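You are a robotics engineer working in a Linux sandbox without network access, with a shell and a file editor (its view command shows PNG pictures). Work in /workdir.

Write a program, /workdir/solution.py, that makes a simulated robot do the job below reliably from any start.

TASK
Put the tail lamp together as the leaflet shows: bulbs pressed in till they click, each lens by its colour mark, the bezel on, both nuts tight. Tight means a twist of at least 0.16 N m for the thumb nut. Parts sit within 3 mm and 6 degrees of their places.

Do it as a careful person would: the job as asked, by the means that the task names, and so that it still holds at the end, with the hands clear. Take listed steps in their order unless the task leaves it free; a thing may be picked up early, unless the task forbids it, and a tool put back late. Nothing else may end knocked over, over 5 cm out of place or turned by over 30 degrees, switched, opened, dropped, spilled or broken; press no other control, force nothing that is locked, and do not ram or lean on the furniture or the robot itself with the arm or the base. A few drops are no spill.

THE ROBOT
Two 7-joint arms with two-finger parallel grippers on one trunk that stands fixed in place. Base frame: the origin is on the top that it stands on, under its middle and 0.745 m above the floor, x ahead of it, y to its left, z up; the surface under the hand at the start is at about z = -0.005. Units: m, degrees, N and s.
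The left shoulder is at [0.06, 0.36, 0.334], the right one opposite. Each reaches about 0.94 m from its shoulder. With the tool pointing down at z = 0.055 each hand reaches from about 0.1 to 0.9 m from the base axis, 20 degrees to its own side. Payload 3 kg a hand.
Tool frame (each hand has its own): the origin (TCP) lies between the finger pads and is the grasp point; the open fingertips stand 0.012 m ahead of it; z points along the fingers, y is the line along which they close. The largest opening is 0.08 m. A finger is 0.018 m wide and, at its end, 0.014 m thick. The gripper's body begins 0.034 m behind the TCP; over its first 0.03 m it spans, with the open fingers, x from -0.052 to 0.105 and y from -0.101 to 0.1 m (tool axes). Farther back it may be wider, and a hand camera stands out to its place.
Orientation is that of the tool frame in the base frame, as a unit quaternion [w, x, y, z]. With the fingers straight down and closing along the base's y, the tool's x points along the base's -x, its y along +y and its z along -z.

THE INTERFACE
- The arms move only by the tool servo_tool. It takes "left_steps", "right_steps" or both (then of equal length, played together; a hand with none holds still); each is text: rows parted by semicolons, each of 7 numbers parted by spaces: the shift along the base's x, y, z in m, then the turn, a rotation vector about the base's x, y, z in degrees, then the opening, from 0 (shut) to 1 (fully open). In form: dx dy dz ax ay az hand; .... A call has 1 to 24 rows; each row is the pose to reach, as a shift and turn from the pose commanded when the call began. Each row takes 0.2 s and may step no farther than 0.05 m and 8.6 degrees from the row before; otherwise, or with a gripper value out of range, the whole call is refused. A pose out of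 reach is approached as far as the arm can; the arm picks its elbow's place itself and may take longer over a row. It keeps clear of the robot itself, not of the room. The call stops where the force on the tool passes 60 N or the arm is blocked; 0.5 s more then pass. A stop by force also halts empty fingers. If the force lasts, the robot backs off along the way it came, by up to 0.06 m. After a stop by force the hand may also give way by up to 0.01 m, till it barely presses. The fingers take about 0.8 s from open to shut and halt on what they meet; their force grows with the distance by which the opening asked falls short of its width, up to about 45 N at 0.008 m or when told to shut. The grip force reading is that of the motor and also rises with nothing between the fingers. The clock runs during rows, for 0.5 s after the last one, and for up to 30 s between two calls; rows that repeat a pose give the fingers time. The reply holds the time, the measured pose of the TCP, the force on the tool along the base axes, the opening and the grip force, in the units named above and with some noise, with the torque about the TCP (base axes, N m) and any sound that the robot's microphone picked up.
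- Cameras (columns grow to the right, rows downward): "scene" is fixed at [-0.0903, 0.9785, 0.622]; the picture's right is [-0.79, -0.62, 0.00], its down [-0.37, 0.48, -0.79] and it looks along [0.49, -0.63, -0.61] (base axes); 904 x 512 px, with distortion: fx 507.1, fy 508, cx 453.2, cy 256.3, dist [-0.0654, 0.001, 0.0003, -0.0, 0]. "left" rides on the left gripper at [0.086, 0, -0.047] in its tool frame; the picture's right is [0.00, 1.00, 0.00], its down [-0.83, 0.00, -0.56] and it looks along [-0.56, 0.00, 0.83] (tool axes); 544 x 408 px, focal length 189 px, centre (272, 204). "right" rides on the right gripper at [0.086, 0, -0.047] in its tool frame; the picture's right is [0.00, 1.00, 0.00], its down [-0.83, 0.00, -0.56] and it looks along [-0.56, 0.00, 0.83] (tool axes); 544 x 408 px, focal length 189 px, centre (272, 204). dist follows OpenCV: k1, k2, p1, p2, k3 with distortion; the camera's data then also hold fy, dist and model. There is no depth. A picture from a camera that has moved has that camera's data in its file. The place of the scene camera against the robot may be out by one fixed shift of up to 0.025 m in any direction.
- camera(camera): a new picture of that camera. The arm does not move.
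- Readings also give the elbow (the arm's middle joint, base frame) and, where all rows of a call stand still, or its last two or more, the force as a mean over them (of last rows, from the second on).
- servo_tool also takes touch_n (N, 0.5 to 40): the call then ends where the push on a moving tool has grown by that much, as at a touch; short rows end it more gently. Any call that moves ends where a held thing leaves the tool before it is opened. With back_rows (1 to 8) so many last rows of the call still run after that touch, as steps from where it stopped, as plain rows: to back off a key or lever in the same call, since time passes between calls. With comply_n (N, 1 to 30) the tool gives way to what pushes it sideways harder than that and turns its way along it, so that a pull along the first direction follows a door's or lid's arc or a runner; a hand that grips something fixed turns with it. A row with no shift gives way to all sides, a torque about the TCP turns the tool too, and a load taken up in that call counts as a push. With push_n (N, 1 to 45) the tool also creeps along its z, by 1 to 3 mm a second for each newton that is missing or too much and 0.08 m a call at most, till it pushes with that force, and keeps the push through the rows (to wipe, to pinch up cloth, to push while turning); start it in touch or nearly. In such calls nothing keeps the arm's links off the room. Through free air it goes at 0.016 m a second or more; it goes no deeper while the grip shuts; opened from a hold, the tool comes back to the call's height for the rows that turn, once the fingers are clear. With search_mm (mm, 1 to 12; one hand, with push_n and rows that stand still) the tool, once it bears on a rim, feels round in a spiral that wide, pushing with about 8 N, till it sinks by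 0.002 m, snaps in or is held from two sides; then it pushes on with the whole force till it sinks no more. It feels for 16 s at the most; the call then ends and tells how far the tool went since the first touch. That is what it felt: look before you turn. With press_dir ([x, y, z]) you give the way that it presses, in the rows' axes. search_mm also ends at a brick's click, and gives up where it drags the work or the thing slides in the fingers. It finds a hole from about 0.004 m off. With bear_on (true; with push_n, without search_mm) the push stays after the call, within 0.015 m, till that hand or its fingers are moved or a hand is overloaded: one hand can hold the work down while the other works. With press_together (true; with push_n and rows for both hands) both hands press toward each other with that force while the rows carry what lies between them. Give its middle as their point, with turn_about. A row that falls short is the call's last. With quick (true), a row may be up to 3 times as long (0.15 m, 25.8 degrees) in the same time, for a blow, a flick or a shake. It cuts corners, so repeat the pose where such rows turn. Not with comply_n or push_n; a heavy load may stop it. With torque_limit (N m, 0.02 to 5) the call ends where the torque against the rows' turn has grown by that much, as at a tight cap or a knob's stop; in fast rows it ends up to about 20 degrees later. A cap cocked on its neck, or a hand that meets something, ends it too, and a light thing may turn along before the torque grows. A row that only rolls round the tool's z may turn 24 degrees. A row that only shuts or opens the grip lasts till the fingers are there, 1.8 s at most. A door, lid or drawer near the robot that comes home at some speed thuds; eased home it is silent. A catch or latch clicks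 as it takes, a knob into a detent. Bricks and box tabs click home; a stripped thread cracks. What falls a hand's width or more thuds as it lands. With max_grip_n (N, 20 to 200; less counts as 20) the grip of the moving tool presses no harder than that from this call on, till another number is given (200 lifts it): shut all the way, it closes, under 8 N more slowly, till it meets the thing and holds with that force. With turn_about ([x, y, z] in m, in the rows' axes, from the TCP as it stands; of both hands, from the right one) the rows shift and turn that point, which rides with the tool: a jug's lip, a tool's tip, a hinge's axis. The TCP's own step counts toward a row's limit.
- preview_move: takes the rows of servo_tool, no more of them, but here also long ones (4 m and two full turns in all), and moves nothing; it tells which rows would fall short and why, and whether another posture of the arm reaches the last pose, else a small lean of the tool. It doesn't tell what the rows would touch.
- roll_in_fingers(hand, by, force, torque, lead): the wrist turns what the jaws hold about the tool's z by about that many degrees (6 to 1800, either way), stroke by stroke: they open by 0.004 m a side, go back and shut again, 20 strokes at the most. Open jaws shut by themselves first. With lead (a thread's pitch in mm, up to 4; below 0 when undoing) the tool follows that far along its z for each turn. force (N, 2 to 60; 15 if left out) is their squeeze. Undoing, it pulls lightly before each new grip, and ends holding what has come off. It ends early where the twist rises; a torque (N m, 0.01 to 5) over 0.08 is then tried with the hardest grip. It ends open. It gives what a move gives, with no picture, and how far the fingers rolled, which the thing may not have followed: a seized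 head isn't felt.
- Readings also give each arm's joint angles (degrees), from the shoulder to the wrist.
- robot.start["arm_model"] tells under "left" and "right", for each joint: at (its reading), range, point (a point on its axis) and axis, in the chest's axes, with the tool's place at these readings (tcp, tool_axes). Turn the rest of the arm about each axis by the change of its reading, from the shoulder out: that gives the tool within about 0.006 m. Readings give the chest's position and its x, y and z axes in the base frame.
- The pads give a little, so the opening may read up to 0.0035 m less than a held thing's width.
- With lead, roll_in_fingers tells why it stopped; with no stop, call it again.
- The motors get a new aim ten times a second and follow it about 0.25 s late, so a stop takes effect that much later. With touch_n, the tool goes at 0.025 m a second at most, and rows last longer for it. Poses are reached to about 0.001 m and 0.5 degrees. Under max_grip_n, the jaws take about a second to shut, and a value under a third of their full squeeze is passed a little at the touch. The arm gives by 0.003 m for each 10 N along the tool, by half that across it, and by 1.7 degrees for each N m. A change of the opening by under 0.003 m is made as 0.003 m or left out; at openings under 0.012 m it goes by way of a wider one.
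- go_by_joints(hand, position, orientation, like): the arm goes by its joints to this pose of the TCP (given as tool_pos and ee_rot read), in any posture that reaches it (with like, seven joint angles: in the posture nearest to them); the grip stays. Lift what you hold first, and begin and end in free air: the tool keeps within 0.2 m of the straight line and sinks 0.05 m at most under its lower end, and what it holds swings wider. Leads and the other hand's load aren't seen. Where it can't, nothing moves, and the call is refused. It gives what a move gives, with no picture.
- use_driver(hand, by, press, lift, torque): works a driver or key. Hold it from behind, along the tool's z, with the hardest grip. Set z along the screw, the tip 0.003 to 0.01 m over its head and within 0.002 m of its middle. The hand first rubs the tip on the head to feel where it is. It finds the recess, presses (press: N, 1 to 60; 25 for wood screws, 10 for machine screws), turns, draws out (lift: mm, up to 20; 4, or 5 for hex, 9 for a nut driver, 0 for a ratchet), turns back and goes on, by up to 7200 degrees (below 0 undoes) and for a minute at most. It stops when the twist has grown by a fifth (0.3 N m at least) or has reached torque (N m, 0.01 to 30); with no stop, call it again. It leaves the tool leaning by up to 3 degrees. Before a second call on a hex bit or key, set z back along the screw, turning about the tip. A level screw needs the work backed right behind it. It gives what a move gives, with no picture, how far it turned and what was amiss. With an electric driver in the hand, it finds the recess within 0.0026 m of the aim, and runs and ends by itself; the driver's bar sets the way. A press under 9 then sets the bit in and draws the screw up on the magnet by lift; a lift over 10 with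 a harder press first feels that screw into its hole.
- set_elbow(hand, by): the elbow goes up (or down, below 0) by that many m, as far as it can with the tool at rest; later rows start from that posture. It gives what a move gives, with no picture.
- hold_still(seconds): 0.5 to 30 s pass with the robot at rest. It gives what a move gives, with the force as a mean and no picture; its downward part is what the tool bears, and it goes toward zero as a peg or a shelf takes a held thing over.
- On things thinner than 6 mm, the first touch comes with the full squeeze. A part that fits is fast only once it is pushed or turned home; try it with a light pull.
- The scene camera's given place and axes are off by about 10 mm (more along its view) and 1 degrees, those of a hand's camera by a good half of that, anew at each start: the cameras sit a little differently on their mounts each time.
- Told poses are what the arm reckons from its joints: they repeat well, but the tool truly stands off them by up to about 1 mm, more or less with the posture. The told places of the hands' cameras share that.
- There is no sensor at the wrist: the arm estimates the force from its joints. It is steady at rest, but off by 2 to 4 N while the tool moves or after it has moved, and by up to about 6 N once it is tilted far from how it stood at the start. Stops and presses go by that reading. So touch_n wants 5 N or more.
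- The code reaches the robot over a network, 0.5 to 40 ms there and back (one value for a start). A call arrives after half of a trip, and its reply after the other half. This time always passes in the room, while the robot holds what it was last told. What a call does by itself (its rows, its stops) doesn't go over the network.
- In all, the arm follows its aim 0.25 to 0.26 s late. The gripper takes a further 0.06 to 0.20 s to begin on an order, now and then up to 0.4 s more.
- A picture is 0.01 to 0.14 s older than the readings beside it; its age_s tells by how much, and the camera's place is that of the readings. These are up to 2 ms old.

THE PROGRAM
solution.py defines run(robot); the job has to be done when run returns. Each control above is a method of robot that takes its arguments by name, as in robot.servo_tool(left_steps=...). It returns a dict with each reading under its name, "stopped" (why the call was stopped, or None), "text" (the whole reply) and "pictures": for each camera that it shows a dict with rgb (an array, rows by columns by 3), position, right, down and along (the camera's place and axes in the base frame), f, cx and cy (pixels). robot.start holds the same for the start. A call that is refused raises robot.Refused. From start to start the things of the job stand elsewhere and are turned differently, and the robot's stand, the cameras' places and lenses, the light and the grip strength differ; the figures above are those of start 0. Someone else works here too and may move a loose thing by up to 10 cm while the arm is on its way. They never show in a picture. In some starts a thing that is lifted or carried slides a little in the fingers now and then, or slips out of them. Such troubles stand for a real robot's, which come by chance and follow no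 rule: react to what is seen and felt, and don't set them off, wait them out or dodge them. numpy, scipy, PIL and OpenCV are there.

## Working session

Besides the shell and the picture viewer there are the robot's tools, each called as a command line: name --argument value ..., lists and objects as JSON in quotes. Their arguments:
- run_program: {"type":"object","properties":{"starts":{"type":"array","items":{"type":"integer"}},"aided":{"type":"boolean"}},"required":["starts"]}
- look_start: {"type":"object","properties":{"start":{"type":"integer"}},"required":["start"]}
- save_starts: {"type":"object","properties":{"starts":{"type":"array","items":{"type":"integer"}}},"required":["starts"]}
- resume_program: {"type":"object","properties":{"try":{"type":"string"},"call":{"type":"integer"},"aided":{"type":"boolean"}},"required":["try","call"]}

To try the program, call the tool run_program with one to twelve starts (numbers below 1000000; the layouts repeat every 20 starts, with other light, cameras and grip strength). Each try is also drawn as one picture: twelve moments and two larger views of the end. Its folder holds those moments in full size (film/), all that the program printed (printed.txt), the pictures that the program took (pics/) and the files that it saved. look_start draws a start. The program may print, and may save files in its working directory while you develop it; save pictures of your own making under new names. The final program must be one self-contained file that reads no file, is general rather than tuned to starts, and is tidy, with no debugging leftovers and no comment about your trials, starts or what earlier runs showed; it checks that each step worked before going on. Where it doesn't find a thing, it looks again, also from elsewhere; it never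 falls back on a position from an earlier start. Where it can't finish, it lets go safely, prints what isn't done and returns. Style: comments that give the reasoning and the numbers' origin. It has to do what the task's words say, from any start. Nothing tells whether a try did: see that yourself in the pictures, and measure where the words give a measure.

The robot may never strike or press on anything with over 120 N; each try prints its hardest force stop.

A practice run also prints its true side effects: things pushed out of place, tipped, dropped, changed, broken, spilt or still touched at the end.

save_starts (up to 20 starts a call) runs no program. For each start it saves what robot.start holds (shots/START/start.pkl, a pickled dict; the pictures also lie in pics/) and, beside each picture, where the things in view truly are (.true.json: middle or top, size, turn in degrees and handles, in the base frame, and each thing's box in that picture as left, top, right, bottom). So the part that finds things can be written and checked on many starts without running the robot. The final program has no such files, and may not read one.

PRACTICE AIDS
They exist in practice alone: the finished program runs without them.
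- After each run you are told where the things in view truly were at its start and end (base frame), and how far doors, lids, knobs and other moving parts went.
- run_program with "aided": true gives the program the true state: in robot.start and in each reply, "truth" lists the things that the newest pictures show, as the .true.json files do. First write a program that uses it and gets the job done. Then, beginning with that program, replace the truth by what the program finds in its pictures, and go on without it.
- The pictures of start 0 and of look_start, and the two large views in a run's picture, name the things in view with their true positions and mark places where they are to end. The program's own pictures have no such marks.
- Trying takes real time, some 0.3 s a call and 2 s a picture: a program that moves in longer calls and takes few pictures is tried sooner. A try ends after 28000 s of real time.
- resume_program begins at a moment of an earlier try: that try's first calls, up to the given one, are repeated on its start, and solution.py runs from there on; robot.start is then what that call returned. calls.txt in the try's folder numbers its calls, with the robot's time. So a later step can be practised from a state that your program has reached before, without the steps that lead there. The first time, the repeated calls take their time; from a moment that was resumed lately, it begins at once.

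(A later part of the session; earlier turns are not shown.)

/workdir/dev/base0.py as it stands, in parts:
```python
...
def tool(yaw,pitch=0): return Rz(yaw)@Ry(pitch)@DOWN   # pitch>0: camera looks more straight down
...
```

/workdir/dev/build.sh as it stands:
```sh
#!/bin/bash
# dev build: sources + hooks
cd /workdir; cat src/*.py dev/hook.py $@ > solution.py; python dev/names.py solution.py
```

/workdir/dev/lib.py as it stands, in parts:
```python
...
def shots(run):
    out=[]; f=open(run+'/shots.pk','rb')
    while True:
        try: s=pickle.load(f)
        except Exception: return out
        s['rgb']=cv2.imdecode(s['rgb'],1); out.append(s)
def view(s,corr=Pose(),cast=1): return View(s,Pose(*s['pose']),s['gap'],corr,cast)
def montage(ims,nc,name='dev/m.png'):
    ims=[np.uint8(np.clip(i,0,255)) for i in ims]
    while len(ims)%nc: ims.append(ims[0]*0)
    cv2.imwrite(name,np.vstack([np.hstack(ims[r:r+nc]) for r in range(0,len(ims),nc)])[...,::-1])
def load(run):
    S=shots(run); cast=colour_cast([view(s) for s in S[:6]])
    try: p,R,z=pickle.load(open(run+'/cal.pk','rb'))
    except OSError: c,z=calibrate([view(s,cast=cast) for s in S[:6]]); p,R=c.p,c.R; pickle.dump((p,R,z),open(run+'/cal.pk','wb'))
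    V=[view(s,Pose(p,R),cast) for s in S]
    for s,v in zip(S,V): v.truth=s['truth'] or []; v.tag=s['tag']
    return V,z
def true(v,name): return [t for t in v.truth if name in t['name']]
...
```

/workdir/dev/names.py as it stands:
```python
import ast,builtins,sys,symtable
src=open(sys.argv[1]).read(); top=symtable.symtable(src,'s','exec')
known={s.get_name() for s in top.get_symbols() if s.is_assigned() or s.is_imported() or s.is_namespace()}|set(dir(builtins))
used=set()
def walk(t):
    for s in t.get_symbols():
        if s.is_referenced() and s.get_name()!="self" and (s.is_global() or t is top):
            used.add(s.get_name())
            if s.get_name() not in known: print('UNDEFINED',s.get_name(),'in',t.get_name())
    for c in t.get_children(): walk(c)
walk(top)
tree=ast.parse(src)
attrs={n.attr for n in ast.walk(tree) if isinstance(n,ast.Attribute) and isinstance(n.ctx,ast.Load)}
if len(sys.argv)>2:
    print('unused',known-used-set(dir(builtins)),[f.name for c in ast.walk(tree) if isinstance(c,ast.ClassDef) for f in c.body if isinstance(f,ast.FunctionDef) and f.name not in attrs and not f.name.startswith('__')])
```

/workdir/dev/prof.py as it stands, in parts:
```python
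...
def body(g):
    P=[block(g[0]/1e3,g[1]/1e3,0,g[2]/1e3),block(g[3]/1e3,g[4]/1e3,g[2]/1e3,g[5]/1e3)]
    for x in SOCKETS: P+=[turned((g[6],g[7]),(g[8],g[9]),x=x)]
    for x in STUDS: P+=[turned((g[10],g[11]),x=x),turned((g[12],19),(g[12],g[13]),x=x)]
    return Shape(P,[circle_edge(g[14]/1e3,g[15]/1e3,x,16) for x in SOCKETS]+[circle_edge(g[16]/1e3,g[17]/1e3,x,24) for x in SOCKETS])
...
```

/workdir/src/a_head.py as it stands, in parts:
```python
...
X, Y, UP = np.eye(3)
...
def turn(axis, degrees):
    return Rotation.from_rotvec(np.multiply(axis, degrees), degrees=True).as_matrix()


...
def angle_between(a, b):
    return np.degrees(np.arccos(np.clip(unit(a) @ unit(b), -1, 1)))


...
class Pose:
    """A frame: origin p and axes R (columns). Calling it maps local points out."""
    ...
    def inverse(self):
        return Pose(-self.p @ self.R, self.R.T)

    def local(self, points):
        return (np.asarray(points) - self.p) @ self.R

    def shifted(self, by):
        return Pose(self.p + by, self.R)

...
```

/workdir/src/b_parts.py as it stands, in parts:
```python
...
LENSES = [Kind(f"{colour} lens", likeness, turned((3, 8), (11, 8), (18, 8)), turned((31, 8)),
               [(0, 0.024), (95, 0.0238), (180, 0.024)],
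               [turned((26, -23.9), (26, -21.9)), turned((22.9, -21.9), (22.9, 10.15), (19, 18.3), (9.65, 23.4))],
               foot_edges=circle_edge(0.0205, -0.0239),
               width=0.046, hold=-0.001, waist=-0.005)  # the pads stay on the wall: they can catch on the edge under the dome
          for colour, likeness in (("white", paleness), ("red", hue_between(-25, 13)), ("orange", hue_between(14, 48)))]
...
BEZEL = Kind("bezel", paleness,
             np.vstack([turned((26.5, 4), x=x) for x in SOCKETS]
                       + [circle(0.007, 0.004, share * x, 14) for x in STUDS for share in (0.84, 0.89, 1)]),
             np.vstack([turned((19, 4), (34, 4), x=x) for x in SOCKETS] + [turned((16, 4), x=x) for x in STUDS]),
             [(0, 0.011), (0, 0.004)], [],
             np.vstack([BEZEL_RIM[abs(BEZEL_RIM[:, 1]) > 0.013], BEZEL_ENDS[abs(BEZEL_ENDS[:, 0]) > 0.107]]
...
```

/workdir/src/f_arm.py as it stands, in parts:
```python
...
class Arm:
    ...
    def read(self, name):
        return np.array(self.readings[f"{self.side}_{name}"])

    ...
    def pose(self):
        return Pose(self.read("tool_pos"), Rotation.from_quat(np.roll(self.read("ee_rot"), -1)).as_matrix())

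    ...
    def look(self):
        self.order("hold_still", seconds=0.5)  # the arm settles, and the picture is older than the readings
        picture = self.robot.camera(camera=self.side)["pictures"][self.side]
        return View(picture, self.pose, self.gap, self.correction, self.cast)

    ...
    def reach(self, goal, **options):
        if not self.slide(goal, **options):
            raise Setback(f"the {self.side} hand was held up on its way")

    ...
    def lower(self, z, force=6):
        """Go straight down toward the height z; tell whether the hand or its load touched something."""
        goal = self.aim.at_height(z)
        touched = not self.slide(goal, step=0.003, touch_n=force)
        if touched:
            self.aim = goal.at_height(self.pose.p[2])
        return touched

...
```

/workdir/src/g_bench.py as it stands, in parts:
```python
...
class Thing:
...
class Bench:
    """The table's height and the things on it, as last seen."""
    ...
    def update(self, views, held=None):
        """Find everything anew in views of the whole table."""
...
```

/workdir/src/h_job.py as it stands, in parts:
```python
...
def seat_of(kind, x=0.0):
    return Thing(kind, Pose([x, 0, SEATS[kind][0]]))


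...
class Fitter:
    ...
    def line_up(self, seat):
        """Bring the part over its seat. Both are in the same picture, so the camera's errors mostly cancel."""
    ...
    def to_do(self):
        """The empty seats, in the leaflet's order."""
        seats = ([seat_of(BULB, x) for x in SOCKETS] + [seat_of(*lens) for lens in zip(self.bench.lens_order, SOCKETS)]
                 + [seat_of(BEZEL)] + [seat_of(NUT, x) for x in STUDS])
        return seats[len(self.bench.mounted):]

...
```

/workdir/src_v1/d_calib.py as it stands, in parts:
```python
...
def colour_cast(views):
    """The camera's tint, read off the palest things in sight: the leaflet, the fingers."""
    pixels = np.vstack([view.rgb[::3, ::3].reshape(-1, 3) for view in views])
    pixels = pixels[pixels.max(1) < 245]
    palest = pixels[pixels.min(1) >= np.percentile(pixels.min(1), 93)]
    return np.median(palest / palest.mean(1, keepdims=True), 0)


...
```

```bash
cd /workdir && cat > dev/slides.py <<'EOF'
import sys,glob,re
for d in sorted(sum((glob.glob('runs/'+a) for a in sys.argv[1:]),[])):
    out=[];cur=None
    try: L=open(d+'/log.txt').readlines()
    except OSError: continue
    t=0
    for l in L:
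        m=re.match(r'#\d+ t([\d.]+)',l)
        if m: t=float(m.group(1))
        if l.startswith('=='): name=l.split()[1][:3]
        if 'max_gr=30' in l: cur=[name]; t0=t; out.append(cur)
        if 'max_gr=28' in l and ' l ' in l and cur: cur.append('/'); t0=t
        if l.startswith('  held') and cur:
            n=[float(x) for x in re.findall(r'-?\d+\.?\d*',l)]; cur.append(f'{n[3]:.0f}')
        if 'left the tool' in l and cur: cur.append(f'OUT@{t-t0:.0f}')
    print(d[5:],' '.join(c[0]+':'+','.join(c[1:]) for c in out))
EOF
python dev/slides.py '02[5-9]*' '03*' '04*' | cut -c1-250
```

```text
025_start10 bul: bul: bul:4,/,3,4 bul: bul:4,/,5,5 bul: bul:6,/,2,3 ora:OUT@2 ora:5,5 red:5,4 whi:6,5 bez:6,6 thu:10,10
025_start4 bul:4,/,4,5 bul: bul:6,/,3,4 bul:8,/,2,3 ora:6,5 red:6,6 whi:6,6 bez:6,6 thu:8,7
025_start6 bul:4,/,3,3 bul:4,/,4,4 bul: bul:4,/,4,4 ora:6,6 red:5,5 whi:6,6 bez:6,6 thu:8,7
025_start7 bul: bul:4,/,3,4 bul: bul:4,/,4,4 bul: bul:4,/,3,3 ora:6,6 red:6,6 whi:6,6 bez:6,6,9,9 thu:8,8
025_start8 bul: bul:4,/,4,4 bul:5,/,3,4 bul:4,/,4,4 ora:5,4 red:6,6 whi:5,5 bez:6,6 thu:7,7
025_start9 bul: bul:4,5 bul: bul:4,/,4,3 bul: bul:4,/,4,4 ora:6,5 red:4,4 whi:4,5 bez:6,6,8,8 bez:6,6 thu:7,7
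026_start7 
027_start7 
028_start7 
029_start9 
030_start10 bul: bul: bul:4,/,4,4 bul: bul:4,/,3,3 bul: bul:6,/,2,3 ora:4,5 red:5,5 whi:5,4 bez:6,6,13,13 thu:OUT@1 thu:8,7 thu:8,8
030_start11 bul:4,/,6,6 bul: bul:3,/,8,8 bul: bul:5,/,5,5 ora:5,5 red:5,5 whi:5,5 bez:11,11
030_start12 bul:4,/,3,3 bul:4,/,7,8 bul: bul:4,/,10,11 ora:6,6 red:5,5 whi:6,6
030_start13 bul: bul:4,/,5,4 bul:5,/,4,4 bul: bul:3,/,4,4 ora:6,6 red:6,6 whi:6,6 bez:7,7 thu:8,8 thu:8,8
030_start5 bul:4,4 bul: bul:4,/,8,8 bul: bul:OUT@2 bul: bul:4,/,4,4 ora:5,5
030_start7 bul: bul:5,/,4,5 bul: bul:4,/,4,4 bul: bul:4,/,4,4 ora:5,6 red:6,6 whi:6,6
031_start12 
032_start5 
033_start12 
034_start12 
035_start12 whi:
036_start12 
037_start12 whi: whi: whi: whi: whi:
038_start12 whi: whi: whi: whi: whi: whi: whi: whi: whi: whi: whi: whi: whi: whi: whi: whi: whi: whi: whi: whi: whi: whi: whi: whi: whi: whi: whi: whi: whi: whi: whi: whi: whi: whi: whi: whi: whi: whi: whi: whi: whi: whi: whi: whi: whi: whi: whi: whi
039_start12 whi: whi: whi: whi: whi: whi: whi: whi: whi: whi: whi: whi: whi: whi: whi: whi: whi: whi: whi: whi: whi: whi: whi: whi: whi: whi: whi: whi: whi: whi: whi: whi: whi: whi: whi: whi: whi: whi: whi: whi: whi: whi: whi: whi: whi: whi: whi: whi
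040_start11 bul:5,/,7,7 bul: bul:6,/,3,3 bul: bul:3,/,4,4 ora:-1,-1 red:-1,-2 whi:-1,-2 bez:11,11 thu:10,10 thu:19,19
040_start12 bul:4,/,3,3 bul:6,/,6,6 bul: bul:3,/,4,5 ora:-1,-1 red:-2,-2 whi:-1,-0 bez:11,11 thu:8,8
040_start14 bul:4,5 bul:4,/,6,6 bul: bul:4,/,4,4 ora:OUT@2 ora:-1,-1 red:-2,-2 whi:-2,-0 bez:8,8,10,10 thu:OUT@2 thu:9,9 thu:14,14
040_start15 bul: bul:6,/,3,3 bul:4,/,7,8 bul: bul:4,/,4,5 ora:-1,-0 red:-2,-1 whi:-1,-1 bez:11,11 bez:6,6 thu:8,7 thu:15,15
040_start16 bul:4,/,4,4 bul:3,/,4,5 bul: bul:5,/,4,4 ora:-2,-2 red:-0,-1 whi:-0,-2 bez:10,10 thu:7,7 thu:8,8
040_start17 bul: bul:4,/,5,4 bul:4,/,4,4 bul: bul:3,/,5,4 ora:-2,-2 red:-1,-1 whi:-1,-2 bez:6,6 thu:8,8 thu:8,7
040_start18 bul: bul:4,/,4,4 bul:4,/,3,4 bul: bul:4,/,4,4 ora:-0,-0 red:-1,-0 whi:-1,-1 bez:6,6 thu:7,7 thu:8,8
040_start19 bul:4,3 bul:5,/,6,7 bul: bul:4,/,6,6 ora:-1,-1 red:-1,-1 whi:-2,-2 bez:11,11 thu:8,7 thu:8,9
041_start18 
042_start12 
043_start12 
044_start200 bul: bul:4,/,3,4 bul:3,/,4,4 bul: bul:3,/,5,5 ora:-1,-2 red:-1,-2 whi:-1,-1 bez:6,6 thu:8,8 thu:8,8
044_start201 bul: bul:3,/,3,4 bul:4,/,4,4 bul: bul:4,/,5,4 ora:-1,-1 red:-1,-1 whi:-1,-1 bez:6,7 thu:8,8 thu:8,8
044_start202 bul: bul:4,/,4,4 bul: bul:3,/,4,4 bul: bul:4,/,3,4 ora:-2,-2 red:-1,-1 whi:-1,-2 bez:6,6 thu:8,10 thu:7,8
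044_start203 bul:4,/,8,8 bul: bul:4,/,4,4 bul:4,/,4,4 ora:-1,-1 red:-1,-1 whi:-1,-1 bez:11,OUT@50
044_start204 bul:4,/,4,4 bul: bul:4,/,5,4 bul:4,/,4,4 ora:-1,-1 red:-1,-1 whi:-2,-2 bez:6,6 thu:7,7 thu:8 thu:8,8
044_start212 bul:4,/,2,3 bul:4,/,3,3 bul: bul:3,/,4,4 ora:-1,-2 red:-1,-2 whi:-2,-1 bez:6,6 thu:8,8 thu: thu: thu:
044_start216 bul:6,/,4,5 bul:10,/,1,1 bul: bul:5,/,4,4 ora:-1,-2 red:-2,-2 whi:-0,-1 bez:11,12 bez:5,6 thu:8,8 thu:8,8
044_start218 bul: bul:4,/,4,4 bul: bul:4,/,4,4 bul: bul:4,/,4,3 ora:-1,-1 red:-1,-1 whi:-0,-1 bez:5,6 thu:8,8 thu:8,8
045_start212 
046_start205 thu: thu: thu: thu:8 red: red: red:-2 thu: thu: thu: thu:8 whi:
046_start207 thu: thu:-3 whi: whi: whi:-1 thu: thu:0 whi:
047_start203 bul:4,/,4,4 bul: bul:6,/,7,11 bul:4,/,5,5 ora:-1,-1 red:-1,-1 whi:-2,-2 bez:6,9 thu:13,14 thu:8,8
047_start204 bul:4,/,4,4 bul: bul:4,/,3,4 bul:4,/,4,5 ora:-1,-1 red:-1,-1 whi:-2,-2 bez:6,6 thu:7,7 thu:8,8
047_start206 bul:4,/,4,5 bul:4,/,3,4 bul: bul:4,/,4,4 ora:-1,-1 red:-1,-1 whi:OUT@2 whi:-2,-2 bez:12,12 thu:8,8 thu:8,8
047_start208 bul: bul:4,/,8,8 bul:4,/,5,5 bul:4,/,5,5 ora:-1,-1 red:OUT@1 red:OUT@2 red:-0,-1 whi:-0,-1 bez:8,8 thu:8,8 thu:8,8
047_start209 bul: bul:4,4 bul: bul:5,/,8,9 bul: bul:4,/,5,8 ora:OUT@1 ora:-0,-0 red:-0,-1 whi:-0,-1 bez:OUT@18
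047_start210 bul: bul: bul:3,/,4,4 bul: bul:4,/,3,3 bul: bul:4,/,4,4 ora:-1,-1 red:-3,-3 whi:-1,-1 bez:6,10,OUT@53
047_start211 bul:4,/,4,4 bul: bul:4,/,10,10 bul: bul: bul:6,/,5,5 ora:-1,-1 red:-1,-1 whi:-1,-0 bez:OUT@14
047_start212 bul:4,/,4,3 bul:4,/,4,4 bul: bul:4,/,5,5 ora:-0,-1 red:-1,-1 whi:-1,-0 bez:6,6 thu:8,7 thu: thu:8,8
```

```bash
cd /workdir && sed -i "s/cur.append(f'{n\[3\]:.0f}')/cur.append(f'{n[3]:.0f}@{t-t0:.0f}')/" dev/slides.py && python dev/slides.py '040*' '044*' '047*' | sed 's/bul: //g' | cut -c1-290
```

```text
040_start11 bul:5@22,/,7@27,7@30 bul:6@9,/,3@27,3@30 bul:3@10,/,4@13,4@15 ora:-1@6,-1@8 red:-1@7,-2@9 whi:-1@6,-2@8 bez:11@22,11@24 thu:10@23,10@25 thu:19@20,19@22
040_start12 bul:4@21,/,3@13,3@15 bul:6@21,/,6@27,6@30 bul:3@8,/,4@27,5@30 ora:-1@6,-1@8 red:-2@17,-2@20 whi:-1@7,-0@9 bez:11@21,11@24 thu:8@7,8@10
040_start14 bul:4@17,5@20 bul:4@10,/,6@43,6@46 bul:4@9,/,4@11,4@14 ora:OUT@2 ora:-1@17,-1@19 red:-2@6,-2@8 whi:-2@6,-0@8 bez:8@7,8@9,10@58,10@60 thu:OUT@2 thu:9@20,9@23 thu:14@18,14@20
040_start15 bul:6@10,/,3@26,3@29 bul:4@21,/,7@25,8@28 bul:4@9,/,4@25,5@28 ora:-1@6,-0@8 red:-2@16,-1@18 whi:-1@15,-1@18 bez:11@19,11@74 bez:6@20,6@22 thu:8@6,7@9 thu:15@6,15@9
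040_start16 bul:4@21,/,4@13,4@16 bul:3@21,/,4@12,5@15 bul:5@24,/,4@12,4@15 ora:-2@6,-2@8 red:-0@6,-1@8 whi:-0@6,-2@8 bez:10@7,10@9 thu:7@7,7@10 thu:8@3,8@6
040_start17 bul:4@20,/,5@12,4@14 bul:4@11,/,4@26,4@28 bul:3@8,/,5@25,4@28 ora:-2@6,-2@9 red:-1@16,-1@19 whi:-1@16,-2@18 bez:6@20,6@22 thu:8@7,8@10 thu:8@8,7@11
040_start18 bul:4@22,/,4@11,4@14 bul:4@11,/,3@27,4@30 bul:4@10,/,4@26,4@29 ora:-0@5,-0@8 red:-1@18,-0@20 whi:-1@17,-1@20 bez:6@21,6@24 thu:7@6,7@9 thu:8@5,8@8
040_start19 bul:4@6,3@8 bul:5@21,/,6@11,7@14 bul:4@9,/,6@11,6@14 ora:-1@5,-1@8 red:-1@6,-1@9 whi:-2@6,-2@8 bez:11@6,11@9 thu:8@6,7@8 thu:8@8,9@10
044_start200 bul:4@11,/,3@26,4@29 bul:3@11,/,4@26,4@29 bul:3@10,/,5@11,5@14 ora:-1@16,-2@19 red:-1@17,-2@19 whi:-1@6,-1@8 bez:6@20,6@23 thu:8@21,8@24 thu:8@17,8@20
044_start201 bul:3@21,/,3@26,4@29 bul:4@12,/,4@26,4@28 bul:4@9,/,5@26,4@28 ora:-1@6,-1@8 red:-1@16,-1@19 whi:-1@16,-1@18 bez:6@20,7@22 thu:8@6,8@9 thu:8@3,8@6
044_start202 bul:4@20,/,4@11,4@14 bul:3@8,/,4@26,4@29 bul:4@10,/,3@26,4@29 ora:-2@6,-2@8 red:-1@16,-1@19 whi:-1@5,-2@8 bez:6@20,6@23 thu:8@6,10@9 thu:7@5,8@8
044_start203 bul:4@20,/,8@26,8@28 bul:4@9,/,4@26,4@29 bul:4@20,/,4@11,4@14 ora:-1@5,-1@7 red:-1@16,-1@18 whi:-1@5,-1@8 bez:11@20,OUT@50
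044_start204 bul:4@21,/,4@11,4@14 bul:4@9,/,5@11,4@14 bul:4@20,/,4@11,4@14 ora:-1@5,-1@8 red:-1@6,-1@8 whi:-2@5,-2@8 bez:6@6,6@9 thu:7@7,7@10 thu:8@5 thu:8@6,8@12
044_start212 bul:4@20,/,2@12,3@15 bul:4@20,/,3@27,3@29 bul:3@8,/,4@27,4@29 ora:-1@8,-2@10 red:-1@17,-2@19 whi:-2@7,-1@9 bez:6@21,6@24 thu:8@7,8@10 thu: thu: thu:
044_start216 bul:6@21,/,4@12,5@15 bul:10@21,/,1@12,1@15 bul:5@9,/,4@12,4@15 ora:-1@6,-2@8 red:-2@6,-2@9 whi:-0@5,-1@8 bez:11@7,12@41 bez:5@7,6@10 thu:8@7,8@10 thu:8@3,8@6
044_start218 bul:4@22,/,4@11,4@14 bul:4@9,/,4@26,4@29 bul:4@8,/,4@26,3@28 ora:-1@5,-1@8 red:-1@18,-1@21 whi:-0@19,-1@21 bez:5@21,6@23 thu:8@6,8@9 thu:8@5,8@8
047_start203 bul:4@20,/,4@25,4@28 bul:6@23,/,7@26,11@29 bul:4@20,/,5@12,5@14 ora:-1@5,-1@7 red:-1@16,-1@18 whi:-2@5,-2@8 bez:6@21,9@23 thu:13@20,14@23 thu:8@17,8@20
047_start204 bul:4@21,/,4@11,4@14 bul:4@8,/,3@11,4@14 bul:4@20,/,4@11,5@14 ora:-1@5,-1@8 red:-1@6,-1@8 whi:-2@5,-2@8 bez:6@6,6@9 thu:7@7,7@10 thu:8@18,8@21
047_start206 bul:4@21,/,4@12,5@15 bul:4@21,/,3@11,4@14 bul:4@10,/,4@11,4@14 ora:-1@6,-1@8 red:-1@6,-1@8 whi:OUT@2 whi:-2@5,-2@8 bez:12@8,12@11 thu:8@19,8@22 thu:8@7,8@10
047_start208 bul:4@11,/,8@26,8@29 bul:4@12,/,5@25,5@28 bul:4@20,/,5@26,5@28 ora:-1@16,-1@19 red:OUT@1 red:OUT@2 red:-0@16,-1@19 whi:-0@16,-1@19 bez:8@20,8@22 thu:8@6,8@9 thu:8@4,8@6
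047_start209 bul:4@7,4@10 bul:5@9,/,8@26,9@29 bul:4@10,/,5@26,8@29 ora:OUT@1 ora:-0@17,-0@19 red:-0@17,-1@19 whi:-0@17,-1@20 bez:OUT@18
047_start210 bul:3@10,/,4@12,4@15 bul:4@9,/,3@12,3@15 bul:4@10,/,4@12,4@15 ora:-1@5,-1@7 red:-3@6,-3@9 whi:-1@6,-1@8 bez:6@8,10@11,OUT@53
047_start211 bul:4@23,/,4@27,4@30 bul:4@10,/,10@28,10@30 bul:6@21,/,5@13,5@16 ora:-1@6,-1@8 red:-1@7,-1@10 whi:-1@6,-0@8 bez:OUT@14
047_start212 bul:4@20,/,4@12,3@15 bul:4@20,/,4@27,4@30 bul:4@8,/,5@27,5@30 ora:-0@5,-1@8 red:-1@17,-1@19 whi:-1@7,-0@9 bez:6@21,6@23 thu:8@7,7@10 thu: thu:8@6,8@9
```

```bash
cd /workdir && cat > /tmp/a.py <<'EOF'
exec(open('dev/lib.py').read())
V,z=load('runs/047_start210'); print(z)
for i in range(76,85):
    v=V[i]
    for t in true(v,'bezel'): print(i,v.tag,t['centre'],t['tilt'],t['yaw'],'in tool',(v.tool.local(np.array(t['centre']))*1e3).round(1), 'tooltilt',round(180-angle_between(v.tool.axis,UP),1))
for i in (76,77,78,79,80):
    print([(t['name'],t['centre'],t['tilt']) for t in true(V[i],'lens')])
montage([V[i].rgb for i in (76,77,78,82)],2)
EOF
python /tmp/a.py
```

```text
-0.008983008913902456
76 #468 [0.392, 0.29, 0.108] 0 -78.0 in tool [ 0.  -0.3  6.6] tooltilt 0.2
77 #471 [0.393, 0.29, 0.06] 0 -78.0 in tool [-0.4  0.1  9.5] tooltilt 0.2
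78 #483 [0.225, 0.698, 0.233] 17 72.0 in tool [-0.1 -0.5  8.3] tooltilt 25.0
79 #486 [0.389, 0.543, 0.232] 17 37.0 in tool [-0.7 -0.2  8.6] tooltilt 24.9
80 #489 [0.403, 0.325, 0.232] 22 2.0 in tool [-0.3  0.1  9.3] tooltilt 30.1
81 #492 [0.344, 0.114, 0.232] 17 -33.0 in tool [-0.5  0.   8.7] tooltilt 25.0
82 #495 [0.365, -0.128, 0.226] 16 -50.0 in tool [-2.8 -0.4 13.9] tooltilt 25.2
83 #506 [0.352, -0.043, 0.008] 2 -29.0 in tool [ 428.2 -428.9  455.9] tooltilt 24.9
84 #509 [0.352, -0.043, 0.008] 2 -29.0 in tool [ 161.9 -462.2  330.2] tooltilt 24.8
[('orange lens', [0.381, 0.345, 0.031], 0), ('red lens', [0.393, 0.291, 0.031], 0), ('white lens', [0.405, 0.235, 0.031], 0)]
[('orange lens', [0.381, 0.345, 0.031], 0), ('red lens', [0.393, 0.291, 0.031], 0), ('white lens', [0.405, 0.235, 0.031], 0)]
[('orange lens', [0.382, 0.345, 0.031], 0), ('red lens', [0.393, 0.291, 0.031], 0), ('white lens', [0.405, 0.236, 0.031], 0)]
[('orange lens', [0.382, 0.345, 0.031], 0), ('red lens', [0.393, 0.291, 0.031], 0), ('white lens', [0.405, 0.236, 0.031], 0)]
[('orange lens', [0.382, 0.345, 0.031], 0), ('red lens', [0.393, 0.291, 0.031], 0), ('white lens', [0.405, 0.236, 0.031], 0)]
```

View /workdir/dev/m.png

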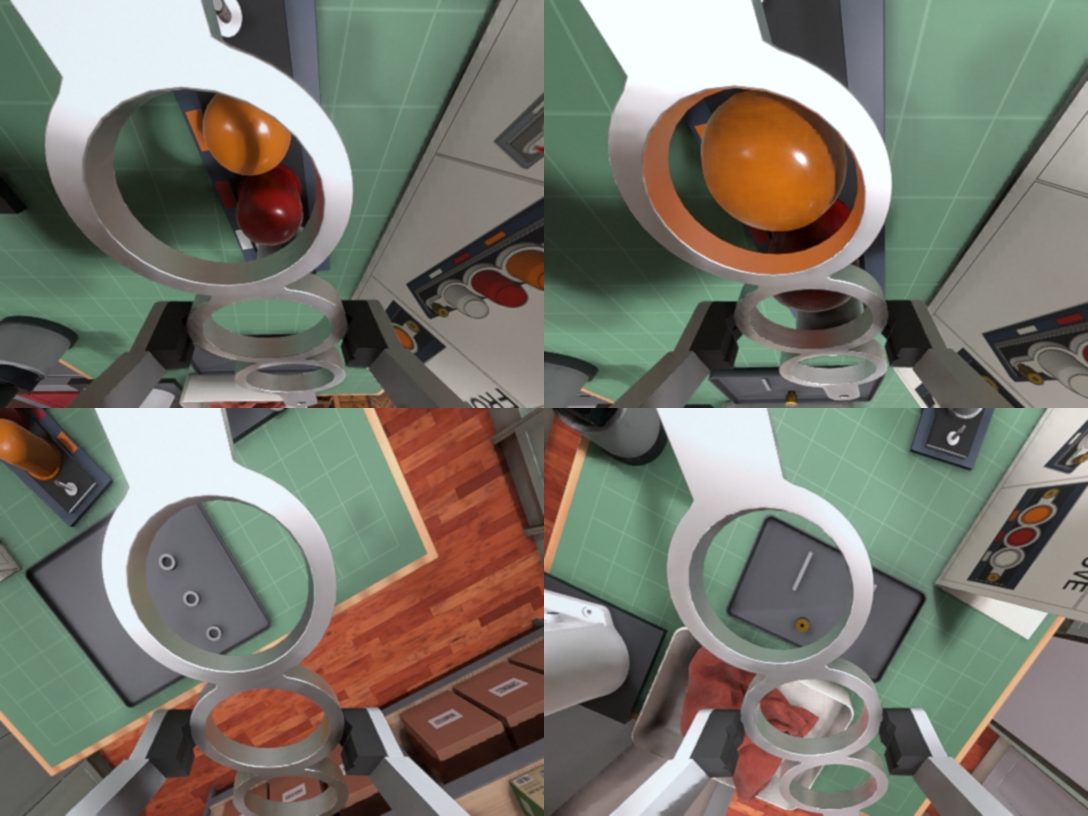

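```bash
cd /workdir; for r in 037 038 039; do echo == $r; grep -v '^#' runs/${r}_start12/log.txt | head -24 | cut -c1-260; done; grep 'max_gr=30' runs/039_start12/log.txt | awk '{print $14,$15,$16,$17,$18,$21,$22}' | head -50 | tr '\n' ';'; ls dev
```

```text
== 037
  probe 0 [ 0.1 -0.3 -0.2] -8 0.0456 0.5
  probe 1 [ 0.9  0.6 -0.2] -9 0.0452 0.4
  probe 2 [ 0.1 -0.3  0.5] -7 0.0452 0.1
  probe 3 [-0.2 -0.4  0.2] 3 0.0456 0.2
  probe 4 [ 0.3 -0.3  0.1] -6 0.0456 -7.9
== 038
  probe 0 [0.2 0.4 0.2] 9 0.0452 0.1
  probe 1 [ 0.5  0.2 -0.3] -2 0.046 0.2
  probe 2 [0.2 0.1 0. ] 1 0.046 -0.4
  probe 3 [-0.4 -0.1 -0.2] -1 0.046 -0.1
  probe 4 [ 0.  -0.1 -0.4] -5 0.046 -0.2
  probe 5 [ 0.  -0.1  0.6] 10 0.0452 -0.0
  probe 6 [-1.4 -0.9 -0.1] -4 0.046 -0.2
  probe 7 [0.1 0.1 1.1] 2 0.046 0.2
  probe 8 [-0.2  1.   0.3] -9 0.0452 -0.5
  probe 9 [-0.3 -0.8  0.1] 3 0.046 0.6
  probe 10 [-0.6 -0.3 -0. ] 7 0.0456 -0.2
  probe 11 [-0.  0.  0.] -7 0.0456 0.1
  probe 12 [0.3 0.4 0.2] -6 0.0456 0.1
  probe 13 [ 0.4 -0.3  0.4] 7 0.0456 0.3
  probe 14 [ 0.5 -0.  -0.6] -5 0.046 0.5
  probe 15 [ 0.   0.1 -0.5] 7 0.0456 -0.4
  probe 16 [ 0.1 -0.2  0.1] 6 0.0456 0.0
  probe 17 [-0.8  0.1  0.6] 8 0.0456 0.3
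  probe 18 [-0.4  0.4  0.1] 3 0.046 0.0
  probe 19 [-0.2 -0.7 -0.1] 3 0.046 -0.2
  probe 20 [ 0.4  0.1 -0.8] 7 0.0456 -0.2
  probe 21 [ 0.4  0.3 -0.3] -2 0.046 0.5
  probe 22 [0.2 0.2 0.4] -2 0.046 0.1
  probe 23 [-0.  -0.1  0.5] -8 0.0456 0.2
== 039
  probe 0 [ 1.4 -1.8  0. ] 2 0.046 0.4 -4.9
  probe 1 [-0.3 -0.2 -0. ] -7 0.0456 0.4 -4.9
  probe 2 [-0.6  2.3  0. ] 0 0.046 0.1 -4.4
  probe 3 [-0.2 -0.5 -0. ] 9 0.0452 -0.5 -4.7
  probe 4 [ 0.3 -0.2  0. ] -4 0.046 -0.1 -4.5
  probe 5 [0.  1.1 0. ] -4 0.046 -0.1 -4.6
  probe 6 [-0.1  0.4  0. ] 5 0.0456 -0.3 -4.0
  probe 7 [-0.2  0.7 -0. ] 3 0.046 0.6 -4.3
  probe 8 [0.6 0.4 0. ] -4 0.046 0.6 -4.4
  probe 9 [-2.   0.7 -0. ] 7 0.0456 -0.2 -4.4
  probe 10 [ 0.2  0.5 -0. ] -1 0.046 0.3 -4.0
  probe 11 [ 0. -0.  0.] 7 0.0456 -0.3 -3.8
  probe 12 [ 0.1  0.8 -0. ] 4 0.046 -0.1 -4.0
  probe 13 [ 0.4  0.4 -0. ] 1 0.046 0.2 -3.1
  probe 14 [ 0.2 -1.7  0. ] -6 0.0456 0.2 -3.4
  probe 15 [-1.1  0.  -0. ] 8 0.0452 -0.2 -3.7
  probe 16 [-1.4 -0.6  0. ] 9 0.0452 -0.1 -3.2
  probe 17 [-1.5 -0.3  0. ] -9 0.0452 0.3 -3.4
  probe 18 [ 1.1 -0.8  0. ] -6 0.0456 0.3 -2.5
  probe 19 [ 1. -0. -0.] 0 0.046 0.3 -2.7
  probe 20 [1.2 0.5 0. ] -6 0.0456 0.3 -2.8
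  probe 21 [ 0.2 -0.4 -0. ] 4 0.046 -0.5 -3.0
  probe 22 [ 1. -1. -0.] 3 0.046 -0.6 -2.8
  probe 23 [ 0.2  0.4 -0. ] 0 0.046 -0.1 -2.8
[0.318 0.5473 0.0215] F[2.1 0.6 g0.046/29.4 q[-53;[0.3158 0.5475 0.0215] F[2.1 -0.5 g0.0456/30.2 q[-51;[0.3153 0.5491 0.022] F[-0.1 -1.6 g0.046/30.4 q[-53;[0.3168 0.5476 0.0218] F[-1.1 -1.5 g0.0452/29.8 q[-54;[0.3177 0.5476 0.022] F[0.5 1.0 g0.046/28.5 q[-52;[0.3167 0.5491 0.0218] F[-0.3 -1.0 g0.046/29.6 q[-52;[0.3164 0.549 0.0224] F[1.0 -1.0 g0.0456/29.9 q[-54;[0.3174 0.5496 0.0222] F[0.3 -1.6 g0.046/30.3 q[-54;[0.3174 0.5495 0.022] F[0.4 -1.2 g0.046/29.9 q[-53;[0.3149 0.5492 0.0221] F[0.9 -0.5 g0.0456/30.2 q[-55;[0.317 0.5484 0.0224] F[-0.4 0.4 g0.046/29.5 q[-53;[0.3168 0.548 0.0222] F[0.0 0.2 g0.0456/30.1 q[-55;[0.3169 0.549 0.0225] F[0.8 -0.5 g0.046/30.0 q[-55;[0.3176 0.5499 0.0233] F[-0.6 -1.8 g0.046/30.3 q[-55;[0.3173 0.5481 0.0231] F[1.9 -1.1 g0.0456/29.7 q[-53;[0.3159 0.5478 0.0227] F[0.3 -1.3 g0.0452/30.2 q[-56;[0.3146 0.5468 0.0233] F[1.4 -1.1 g0.0452/30.1 q[-55;[0.3142 0.5456 0.0231] F[1.6 -1.1 g0.0452/30.0 q[-52;[0.3164 0.5438 0.0229] F[0.9 -0.5 g0.0456/30.1 q[-52;[0.3163 0.5437 0.0238] F[0.5 0.3 g0.046/30.1 q[-54;[0.3163 0.5438 0.0236] F[0.3 -1.0 g0.0456/29.9 q[-53;[0.3156 0.5431 0.0234] F[-0.2 -0.9 g0.046/29.7 q[-52;[0.3164 0.5425 0.0236] F[0.7 -1.6 g0.046/29.9 q[-52;[0.3154 0.5437 0.0236] F[1.4 -2.5 g0.046/29.4 q[-52;[0.3148 0.5442 0.0241] F[1.2 -1.4 g0.0456/29.9 q[-53;[0.3142 0.5438 0.0236] F[1.4 -1.6 g0.0456/29.8 q[-51;[0.3148 0.544 0.0244] F[0.7 -0.5 g0.0456/29.8 q[-54;[0.3151 0.5459 0.0243] F[1.6 -0.3 g0.046/29.9 q[-52;[0.315 0.5443 0.0244] F[0.7 -1.2 g0.046/30.0 q[-53;[0.3137 0.5449 0.0247] F[2.1 -0.6 g0.0456/29.8 q[-54;[0.3146 0.5434 0.0244] F[0.4 0.2 g0.046/29.8 q[-52;[0.3159 0.543 0.0252] F[-0.8 -0.6 g0.046/30.3 q[-52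;[0.3161 0.5431 0.025] F[0.3 -1.6 g0.046/30.3 q[-52;[0.3143 0.5436 0.025] F[1.4 -0.8 g0.0456/30.3 q[-52;[0.3147 0.5429 0.0247] F[1.5 -0.6 g0.046/30.4 q[-52;[0.3131 0.5432 0.0255] F[0.6 0.4 g0.0456/29.6 q[-52;[0.314 0.5424 0.0255] F[0.6 -1.6 g0.046/30.2 q[-54;[0.3145 0.5418 0.0257] F[0.7 0.0 g0.046/29.6 q[-54;[0.3143 0.5409 0.0257] F[1.4 0.8 g0.0456/30.4 q[-55;[0.3124 0.5405 0.0255] F[1.2 -1.9 g0.0456/30.2 q[-54;[0.3136 0.5394 0.0253] F[1.4 -1.1 g0.0452/29.7 q[-51;[0.3132 0.5408 0.0259] F[1.2 -0.1 g0.046/30.0 q[-54;[0.3133 0.5408 0.0256] F[0.8 -0.9 g0.046/30.0 q[-53;[0.3138 0.5412 0.026] F[1.0 0.0 g0.0456/30.3 q[-55;[0.3139 0.5411 0.026] F[-0.2 0.3 g0.0456/30.2 q[-55;[0.3151 0.5423 0.0259] F[0.2 -1.3 g0.046/30.3 q[-54;[0.3139 0.5428 0.0257] F[1.6 -1.0 g0.046/30.1 q[-53;[0.3146 0.543 0.0263] F[-0.5 -0.6 g0.046/30.1 q[-53;[0.315 0.5419 0.0263] F[-1.0 0.6 g0.046/29.7 q[-53;[0.3142 0.5427 0.0266] F[1.3 -1.5 g0.046/30.1 q[-53;base0.py
build.sh
cal0.py
calbody.py
docal.py
env.py
ex1.py
ex2.py
ex3.py
ex4.py
ex5.py
ex6.py
ex7.py
ex8.py
geo.py
gridchk.py
held.pk
hook.py
kin.py
lg.sh
lib.py
lu.py
lu2.py
m.png
m2.png
mo.py
mont.py
moved.py
names.py
p.sh
padfit.py
pr.py
prof.py
reach.py
sheetA.png
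sheetB.png
slides.py
sm.py
sub.py
t.py
t1.py
t2.py
tab.py
tab.txt
tfind.py
tilts.py
tloose.py
tr.py
vfind.py
x.py
z.py
```

```bash
cd /workdir && cat dev/ex8.py; echo ------; cat dev/ex5.py | head -50; echo; sed -n 440,470p runs/047_start210/calls.txt | cut -c1-100 | tail -12
```

```text
def run(robot):
    readings=dict(robot.start); left,right=Arm(robot,'left',readings),Arm(robot,'right',readings)
    for arm in (right,left): arm.slide(arm.aim.at_height(max(arm.aim.p[2],0.32)))
    park=pointing_down([0.37,-0.62,0.32],-40); right.swing(park,right.posture(park)); T={}
    for az,r,yaw,pitch in ((60,.38,0,25),(25,.38,0,25),(-10,.35,0,30),(-45,.38,0,25),(-62,.58,0,25),(-50,.35,80,0)):
        goal=pointing_down(left.column+turn(UP,az)@[r,0,.24],az+yaw,pitch)
        left.swing(goal,left.posture(goal)); left.look()
        for t in TRUTH['now']: T[t['name'],tuple(t['centre'])]=t
    rng=np.random.default_rng(int(left.read('joint angles').sum()*100)%1000)
    for name in ('lamp body','thumb nut','pearl bulb','white lens','chrome bezel'):
        for (n,c),t in sorted(T.items(),key=lambda kv:flat_distance(kv[0][1],left.column)):
            if n==name:
                for yaw in ([t['yaw']] if 'bezel' in n else rng.uniform(-180,180,30)):
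                    goal=left.hover(pointing_down(c,yaw))
                    if left.can_reach(goal):
                        print('==',n,np.round(left.bearings(goal),3))
                        try:
                            left.travel(goal); left.look(); left.reach(goal.at_height(c[2]+.05)); left.look()
                        except Setback as e: print('SETBACK',e)
                        break
                break
------
import sys,time
def run(robot):
    sys.stdout=open('log.txt','w',buffering=1)
    b=Bot(robot); L='left'; b.grip[L]=.45
    def tr(r): print([(t['name'],t['centre'],t['yaw']) for t in r['truth'] if ('nut' in t['name'] and t['centre'][1]<.3) or 'body' in t['name']])
    def turn(a,n=2,**kw):
        b.last=robot.servo_tool(left_steps=';'.join(f'0 0 0 0 0 {a*i/n} {b.grip[L]}' for i in range(1,n+1)),**kw)
        if kw: print('turn',a,n,kw,(b.last['stopped'] or '')[:18],b.last.get('heard'),b.last['left_torque'],b.last['left_finger_gap'],b.last['left_finger_force'])
    turn(100,6)
    for lim in (.15,.15,.2,.2,.3,.3): turn(-20,20,torque_limit=lim)
    turn(100,6)
    for n,lim in ((20,.3),(20,.4),(20,.6),(5,.4),(5,.6),(5,1)):
        b.go(L,g=.45); turn(20,3); turn(-5); b.go(L,g=0,hold=4,max_grip_n=200)
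        turn(-60,n,torque_limit=lim); tr(b.shot(L))
    b.go(L,g=.45)
    b.call('roll_in_fingers',L,by=120,force=60,torque=1.0,lead=1); tr(b.shot(L,'rolled'))

459 724.1 s camera
460 724.9 s servo_tool
461 726.8 s servo_tool
462 728.0 s servo_tool
463 729.7 s servo_tool
464 731.7 s servo_tool
465 735.3 s go_by_joints
466 736.0 s servo_tool
467 737.0 s hold_still
468 737.1 s camera
469 738.7 s servo_tool
470 739.8 s hold_still
```

```bash
cd /workdir && cat > dev/mk.py <<'EOF'
# mk.py RUN SHOT : writes dev/restore.py, which rebuilds a Fitter as it was at that shot
exec(open('dev/lib.py').read())
run,k='runs/'+sys.argv[1],int(sys.argv[2]); V,z=load(run); S=shots(run); cast=colour_cast([view(s) for s in S[:6]]); p,R,_=pickle.load(open(run+'/cal.pk','rb'))
b=true(V[k],'lamp body')[0]; body=Pose([*b['centre'][:2],z],turn(UP,b['yaw']))
order=sorted(range(3),key=lambda i:body.local(true(V[k],LENSES[i].name)[0]['centre'])[0])
bb=Bench(z); bb.update(V[:6])
if bb.body.R[:,0]@body.R[:,0]<0: body=body*Pose(R=turn(UP,180)); order=order[::-1]
model=pickle.load(open(glob.glob('shots/*/start.pkl')[0],'rb'))['arm_model']
open('dev/restore.py','w').write(f'''
def restore(robot,count):
    robot.start=dict(robot.start,arm_model={json.loads(json.dumps(model,default=lambda a:a.tolist()))!r})
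    f=Fitter(robot); f.left.cast=np.array({cast.tolist()}); f.left.correction=Pose({p.tolist()},{R.tolist()}); f.bench=Bench({z})
    f.bench.body=Pose({body.p.tolist()},{body.R.tolist()}); f.bench.lens_order=[LENSES[i] for i in {order}]; f.bench.mounted=f.to_do()[:count]
    return f
''')
EOF
python dev/mk.py 047_start210 76 >/dev/null; cut -c1-150 dev/restore.py
cat > dev/t3.py <<'EOF'
def _run(robot):
    f=restore(robot,6); arm=f.left; arm.opening=0; seat=seat_of(BEZEL)
    f.held=Thing(BEZEL,arm.pose.inverse()*Pose(arm.pose.p-0.006*UP,f.bench.body.R))
    def tr(tag):
        v=arm.look(); b=[t for t in TRUTH['now'] if 'body' in t['name']][0]
        print(tag,[(t['name'][:3],(f.bench.body.local(t['centre'])*1e3).round(1).tolist(),t['tilt']) for t in TRUTH['now'] if 'lens' in t['name'] or 'bezel' in t['name']])
    goal=f.line_up(seat); print('goal',goal.p)
    arm.reach(goal.shifted(.039*UP),step=.005); tr('above')
    for h in (35,33,31,29,27,23,19,15,10,0):
        arm.lower(goal.p[2]+h/1000,10); tr(f'h{h} {(arm.pose.p[2]-goal.p[2])*1e3:.1f} F{arm.read("wrist_force")} T{arm.read("torque")}')
    arm.reach(goal.shifted(.021*UP),step=.005)
    for ax in (0,1):
        for d in (0,1,2,3,4,0,-1,-2,-3,-4,0):
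            arm.reach(goal.shifted(.021*UP+f.bench.body.R[:,ax]*d/1000)); arm.order('hold_still',seconds=.5)
            print('play',ax,d,((arm.pose.p-goal.p)@f.bench.body.R*1e3).round(1),(arm.read('wrist_force')@f.bench.body.R).round(1))
            if abs(d)==4: tr('    ')
EOF
dev/build.sh dev/restore.py dev/t3.py
```

```text
def restore(robot,count):
    robot.start=dict(robot.start,arm_model={'left': {'at': [-87.2, -20.24, -1.58, 144.54, -0.64, 55.69, -88.28], 'range': [[-164.0, 164.0], [-99.0, 99
    f=Fitter(robot); f.left.cast=np.array([1.0215318202972412, 0.991651177406311, 0.986413836479187]); f.left.correction=Pose([-2.6958272670837042e-05
    f.bench.body=Pose([0.393, 0.29, -0.008983008913902456],[[0.20791169081775945, 0.9781476007338056, 0.0], [-0.9781476007338056, 0.20791169081775945,
    return f
```

resume_program --try "runs/047_start210" --call 466 --aided true

```text
start 210: the program ran to its end; ended at 809 s after 93 calls; force stops 0; side effects: lamp bezel is still touched; picture: runs/048_start210/film.png
truly, at the start (base frame, m): lamp body middle [0.404, 0.291, 0.01], turned -73.0 degrees; orange lens middle [0.41, 0.494, 0.019], turned -90.0 degrees; red lens middle [0.41, 0.664, 0.019], turned -90.0 degrees; white lens middle [0.42, 0.579, 0.019], turned -90.0 degrees; chrome bezel middle [0.37, -0.069, 0.006], turned 2.0 degrees; pearl bulb middle [0.247, 0.683, 0.006], turned -168.0 degrees; pearl bulb middle [0.284, 0.604, 0.006], turned -100.0 degrees; pearl bulb middle [0.33, 0.522, 0.006], turned 161.0 degrees; thumb nut middle [0.3, 0.464, 0.004], turned -34.0 degrees; thumb nut middle [0.352, -0.144, 0.004], turned -88.0 degrees; black parts tray middle [0.37, 0.579, -0.002], turned -90.0 degrees; tail lamp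 leaflet middle [0.612, 0.219, 0.123], turned -92.0 degrees; black parts tray middle [0.371, -0.099, -0.002], turned -88.0 degrees
truly, at the end (base frame, m): lamp body middle [0.393, 0.29, 0.01], turned -77.0 degrees; orange lens middle [0.381, 0.345, 0.031], turned -156.0 degrees; red lens middle [0.393, 0.29, 0.031], turned -118.0 degrees; white lens middle [0.405, 0.236, 0.031], turned -156.0 degrees; chrome bezel middle [0.394, 0.29, 0.035], turned -77.0 degrees; thumb nut middle [0.3, 0.464, 0.004], turned -34.0 degrees; thumb nut middle [0.352, -0.144, 0.004], turned -88.0 degrees; tail lamp leaflet middle [0.612, 0.219, 0.123], turned -92.0 degrees; black parts tray middle [0.37, 0.579, -0.002], turned -90.0 degrees; black parts tray middle [0.371, -0.099, -0.002], turned -88.0 degrees; red t-shirt middle [0.339, -0.335, 0.02], its own corners (two of the hem, then the upper outer ends) [[0.361, -0.345, -0.004], [0.332, -0.331, 0.048], [0.239, -0.334, -0.004], [0.435, -0.331, -0.004]], the middle of its top edge [0.248, -0.249, -0.002], 23% lying open; shallow basket middle [0.341, -0.321, 0.016], turned 0.0 degrees
calls 93 shots 17 cpu 1
```

```bash
cd /workdir && grep -v '^#' runs/048_start210/log.txt | cut -c1-250
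```

```text
  held 0.79 [ 0.1 -0.7  5.8] [0.1 0.1]
    truth chrome bezel [0.392, 0.29, 0.108] err [-0.3  0.1  0.9] tilt 0 0.1 yaw -78.0 -77.9
  body 0.83 [-0.4  0.1 -0.  -0.   0.   0.3]
    truth lamp body [0.393, 0.29, 0.01] err [-0.4  0.1  0. ] tilt 0 0.0 yaw -78.0 -77.7
  held 0.82 [ 0.1 -0.8  9.3] [ 0. -0.]
    truth chrome bezel [0.393, 0.29, 0.06] err [-0.4  0.1  0.3] tilt 0 0.5 yaw -78.0 -78.0
  body 0.83 [-0.1  0.  -0.   0.  -0.   0. ]
    truth lamp body [0.393, 0.29, 0.01] err [-0.5  0.1  0. ] tilt 0 0.0 yaw -78.0 -77.7
goal [0.3932 0.29   0.0233]
above [('ora', [-56.1, 0.5, 40.0], 0), ('red', [-0.8, 0.7, 40.0], 0), ('whi', [56.5, 0.5, 40.0], 0), ('chr', [0.2, 0.5, 62.0], 0)]
h35 34.3 F[0.7 0.3 0.9] T[ 0.05  0.01 -0.09] [('ora', [-56.1, 0.5, 40.0], 0), ('red', [-0.8, 0.7, 40.0], 0), ('whi', [56.5, 0.5, 40.0], 0), ('chr', [0.2, 0.5, 57.0], 0)]
h33 32.5 F[1.  0.9 0.1] T[ 0.21  0.07 -0.06] [('ora', [-56.1, 0.5, 40.0], 0), ('red', [-0.8, 0.7, 40.0], 0), ('whi', [56.5, 0.5, 40.0], 0), ('chr', [0.2, 0.5, 55.0], 0)]
h31 30.3 F[ 0.7  0.9 -1. ] T[ 0.09 -0.03  0.03] [('ora', [-56.1, 0.5, 40.0], 0), ('red', [-0.8, 0.7, 40.0], 0), ('whi', [56.5, 0.5, 40.0], 0), ('chr', [0.2, 0.5, 53.0], 0)]
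h29 28.5 F[ 1.2  0.9 -0.6] T[ 0.05  0.18 -0.1 ] [('ora', [-56.1, 0.5, 40.0], 0), ('red', [-0.8, 0.7, 40.0], 0), ('whi', [56.5, 0.5, 40.0], 0), ('chr', [0.2, 0.5, 51.0], 0)]
h27 26.8 F[ 1.   0.3 -0.2] T[ 0.1  -0.01  0.16] [('ora', [-56.1, 0.5, 40.0], 0), ('red', [-0.8, 0.7, 40.0], 0), ('whi', [56.5, 0.5, 40.0], 0), ('chr', [0.2, 0.5, 49.0], 0)]
h23 22.2 F[-0.2  1.1 -0.8] T[ 0.1  -0.08 -0.05] [('ora', [-56.1, 0.5, 40.0], 0), ('red', [0.2, 0.5, 40.0], 0), ('whi', [56.5, 0.5, 40.0], 0), ('chr', [0.2, 0.5, 45.0], 0)]
h19 18.5 F[ 0.3 -0.6 -0.3] T[ 0.28 -0.22  0.03] [('ora', [-56.1, 0.5, 40.0], 0), ('red', [0.2, 0.5, 40.0], 0), ('whi', [56.5, 0.5, 40.0], 0), ('chr', [0.2, 0.5, 41.0], 0)]
h15 14.6 F[ 0.9  0.  -0.5] T[0.37 0.08 0.09] [('ora', [-56.1, 0.5, 40.0], 0), ('red', [0.2, 0.5, 40.0], 0), ('whi', [56.5, 0.5, 40.0], 0), ('chr', [0.2, 0.5, 38.0], 0)]
h10 9.9 F[ 1.2  0.4 -1.6] T[ 0.2  -0.14  0.01] [('ora', [-56.1, 0.5, 40.0], 0), ('red', [0.2, 0.5, 40.0], 0), ('whi', [56.5, 0.5, 40.0], 0), ('chr', [0.2, 0.5, 33.0], 0)]
h0 0.2 F[1.2 0.6 0.4] T[-0.19  0.08  0.01] [('ora', [-56.1, 0.5, 40.0], 0), ('red', [0.2, 0.5, 40.0], 0), ('whi', [56.5, 0.5, 40.0], 0), ('chr', [0.2, 0.5, 23.0], 0)]
play 0 0 [ 0.1 -0.1 21. ] [-0.6  1.4 -1.1]
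play 0 1 [ 0.8  0.6 20.7] [-1.8  1.7 -0.7]
play 0 2 [ 0.9  0.3 20.6] [-5.2  2.1  0.4]
play 0 3 [ 1.8  0.3 20.7] [-6.2  0.8  0.4]
play 0 4 [ 2.6 -0.  20.7] [-6.2  0.8  0. ]
     [('ora', [-53.9, 1.1, 40.0], 0), ('red', [2.4, 1.0, 40.0], 1), ('whi', [58.7, 1.0, 40.0], 1), ('chr', [3.4, 0.8, 44.0], 0)]
play 0 0 [ 0.2 -0.2 20.6] [-0.5  0.8 -1.7]
play 0 -1 [-0.4  0.1 21.4] [ 2.   1.  -1.1]
play 0 -2 [-0.5  0.2 21.4] [ 4.7 -0.2 -0.7]
play 0 -3 [-1.3  0.  21.8] [ 5.   0.8 -0.6]
play 0 -4 [-2.7  0.1 21.5] [4.5 1.  0.8]
     [('ora', [-57.1, 0.7, 40.0], 2), ('red', [-1.7, 0.9, 40.0], 2), ('whi', [54.5, 0.9, 40.0], 2), ('chr', [-2.7, 1.1, 44.0], 0)]
play 0 0 [ 0.2  0.  20.6] [-0.4  1.   0. ]
play 1 0 [ 0.2  0.  20.6] [-0.5  0.9  0. ]
play 1 1 [-0.4  1.  20.3] [-0.5  0.6 -0.1]
play 1 2 [-0.4  1.5 20.6] [-0.3 -1.3  0.2]
play 1 3 [-0.3  1.6 20.4] [-0.8 -3.4  0.7]
play 1 4 [-0.1  3.1 20.9] [-0.9 -3.1  0.6]
     [('ora', [-55.7, 2.5, 40.0], 0), ('red', [-0.1, 3.6, 40.0], 1), ('whi', [56.0, 2.6, 40.0], 1), ('chr', [-0.1, 3.6, 44.0], 0)]
play 1 0 [-0.3  0.3 21. ] [-0.6  3.2  0.4]
play 1 -1 [-0.4  0.1 21.2] [-0.4  5.5  0.5]
play 1 -2 [-0.1 -0.2 21.5] [-1.8  6.6  0. ]
play 1 -3 [-0.1 -0.7 21.8] [-1.7  6.4  0. ]
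play 1 -4 [-0.2 -1.9 21.7] [-0.4  5.3  0.5]
     [('ora', [-56.3, -0.5, 40.0], 2), ('red', [-0.0, -0.5, 40.0], 1), ('whi', [56.3, -0.5, 40.0], 2), ('chr', [-0.2, -1.5, 45.0], 0)]
play 1 0 [ 0.2  0.  21.1] [1.1 0.6 0.2]
```

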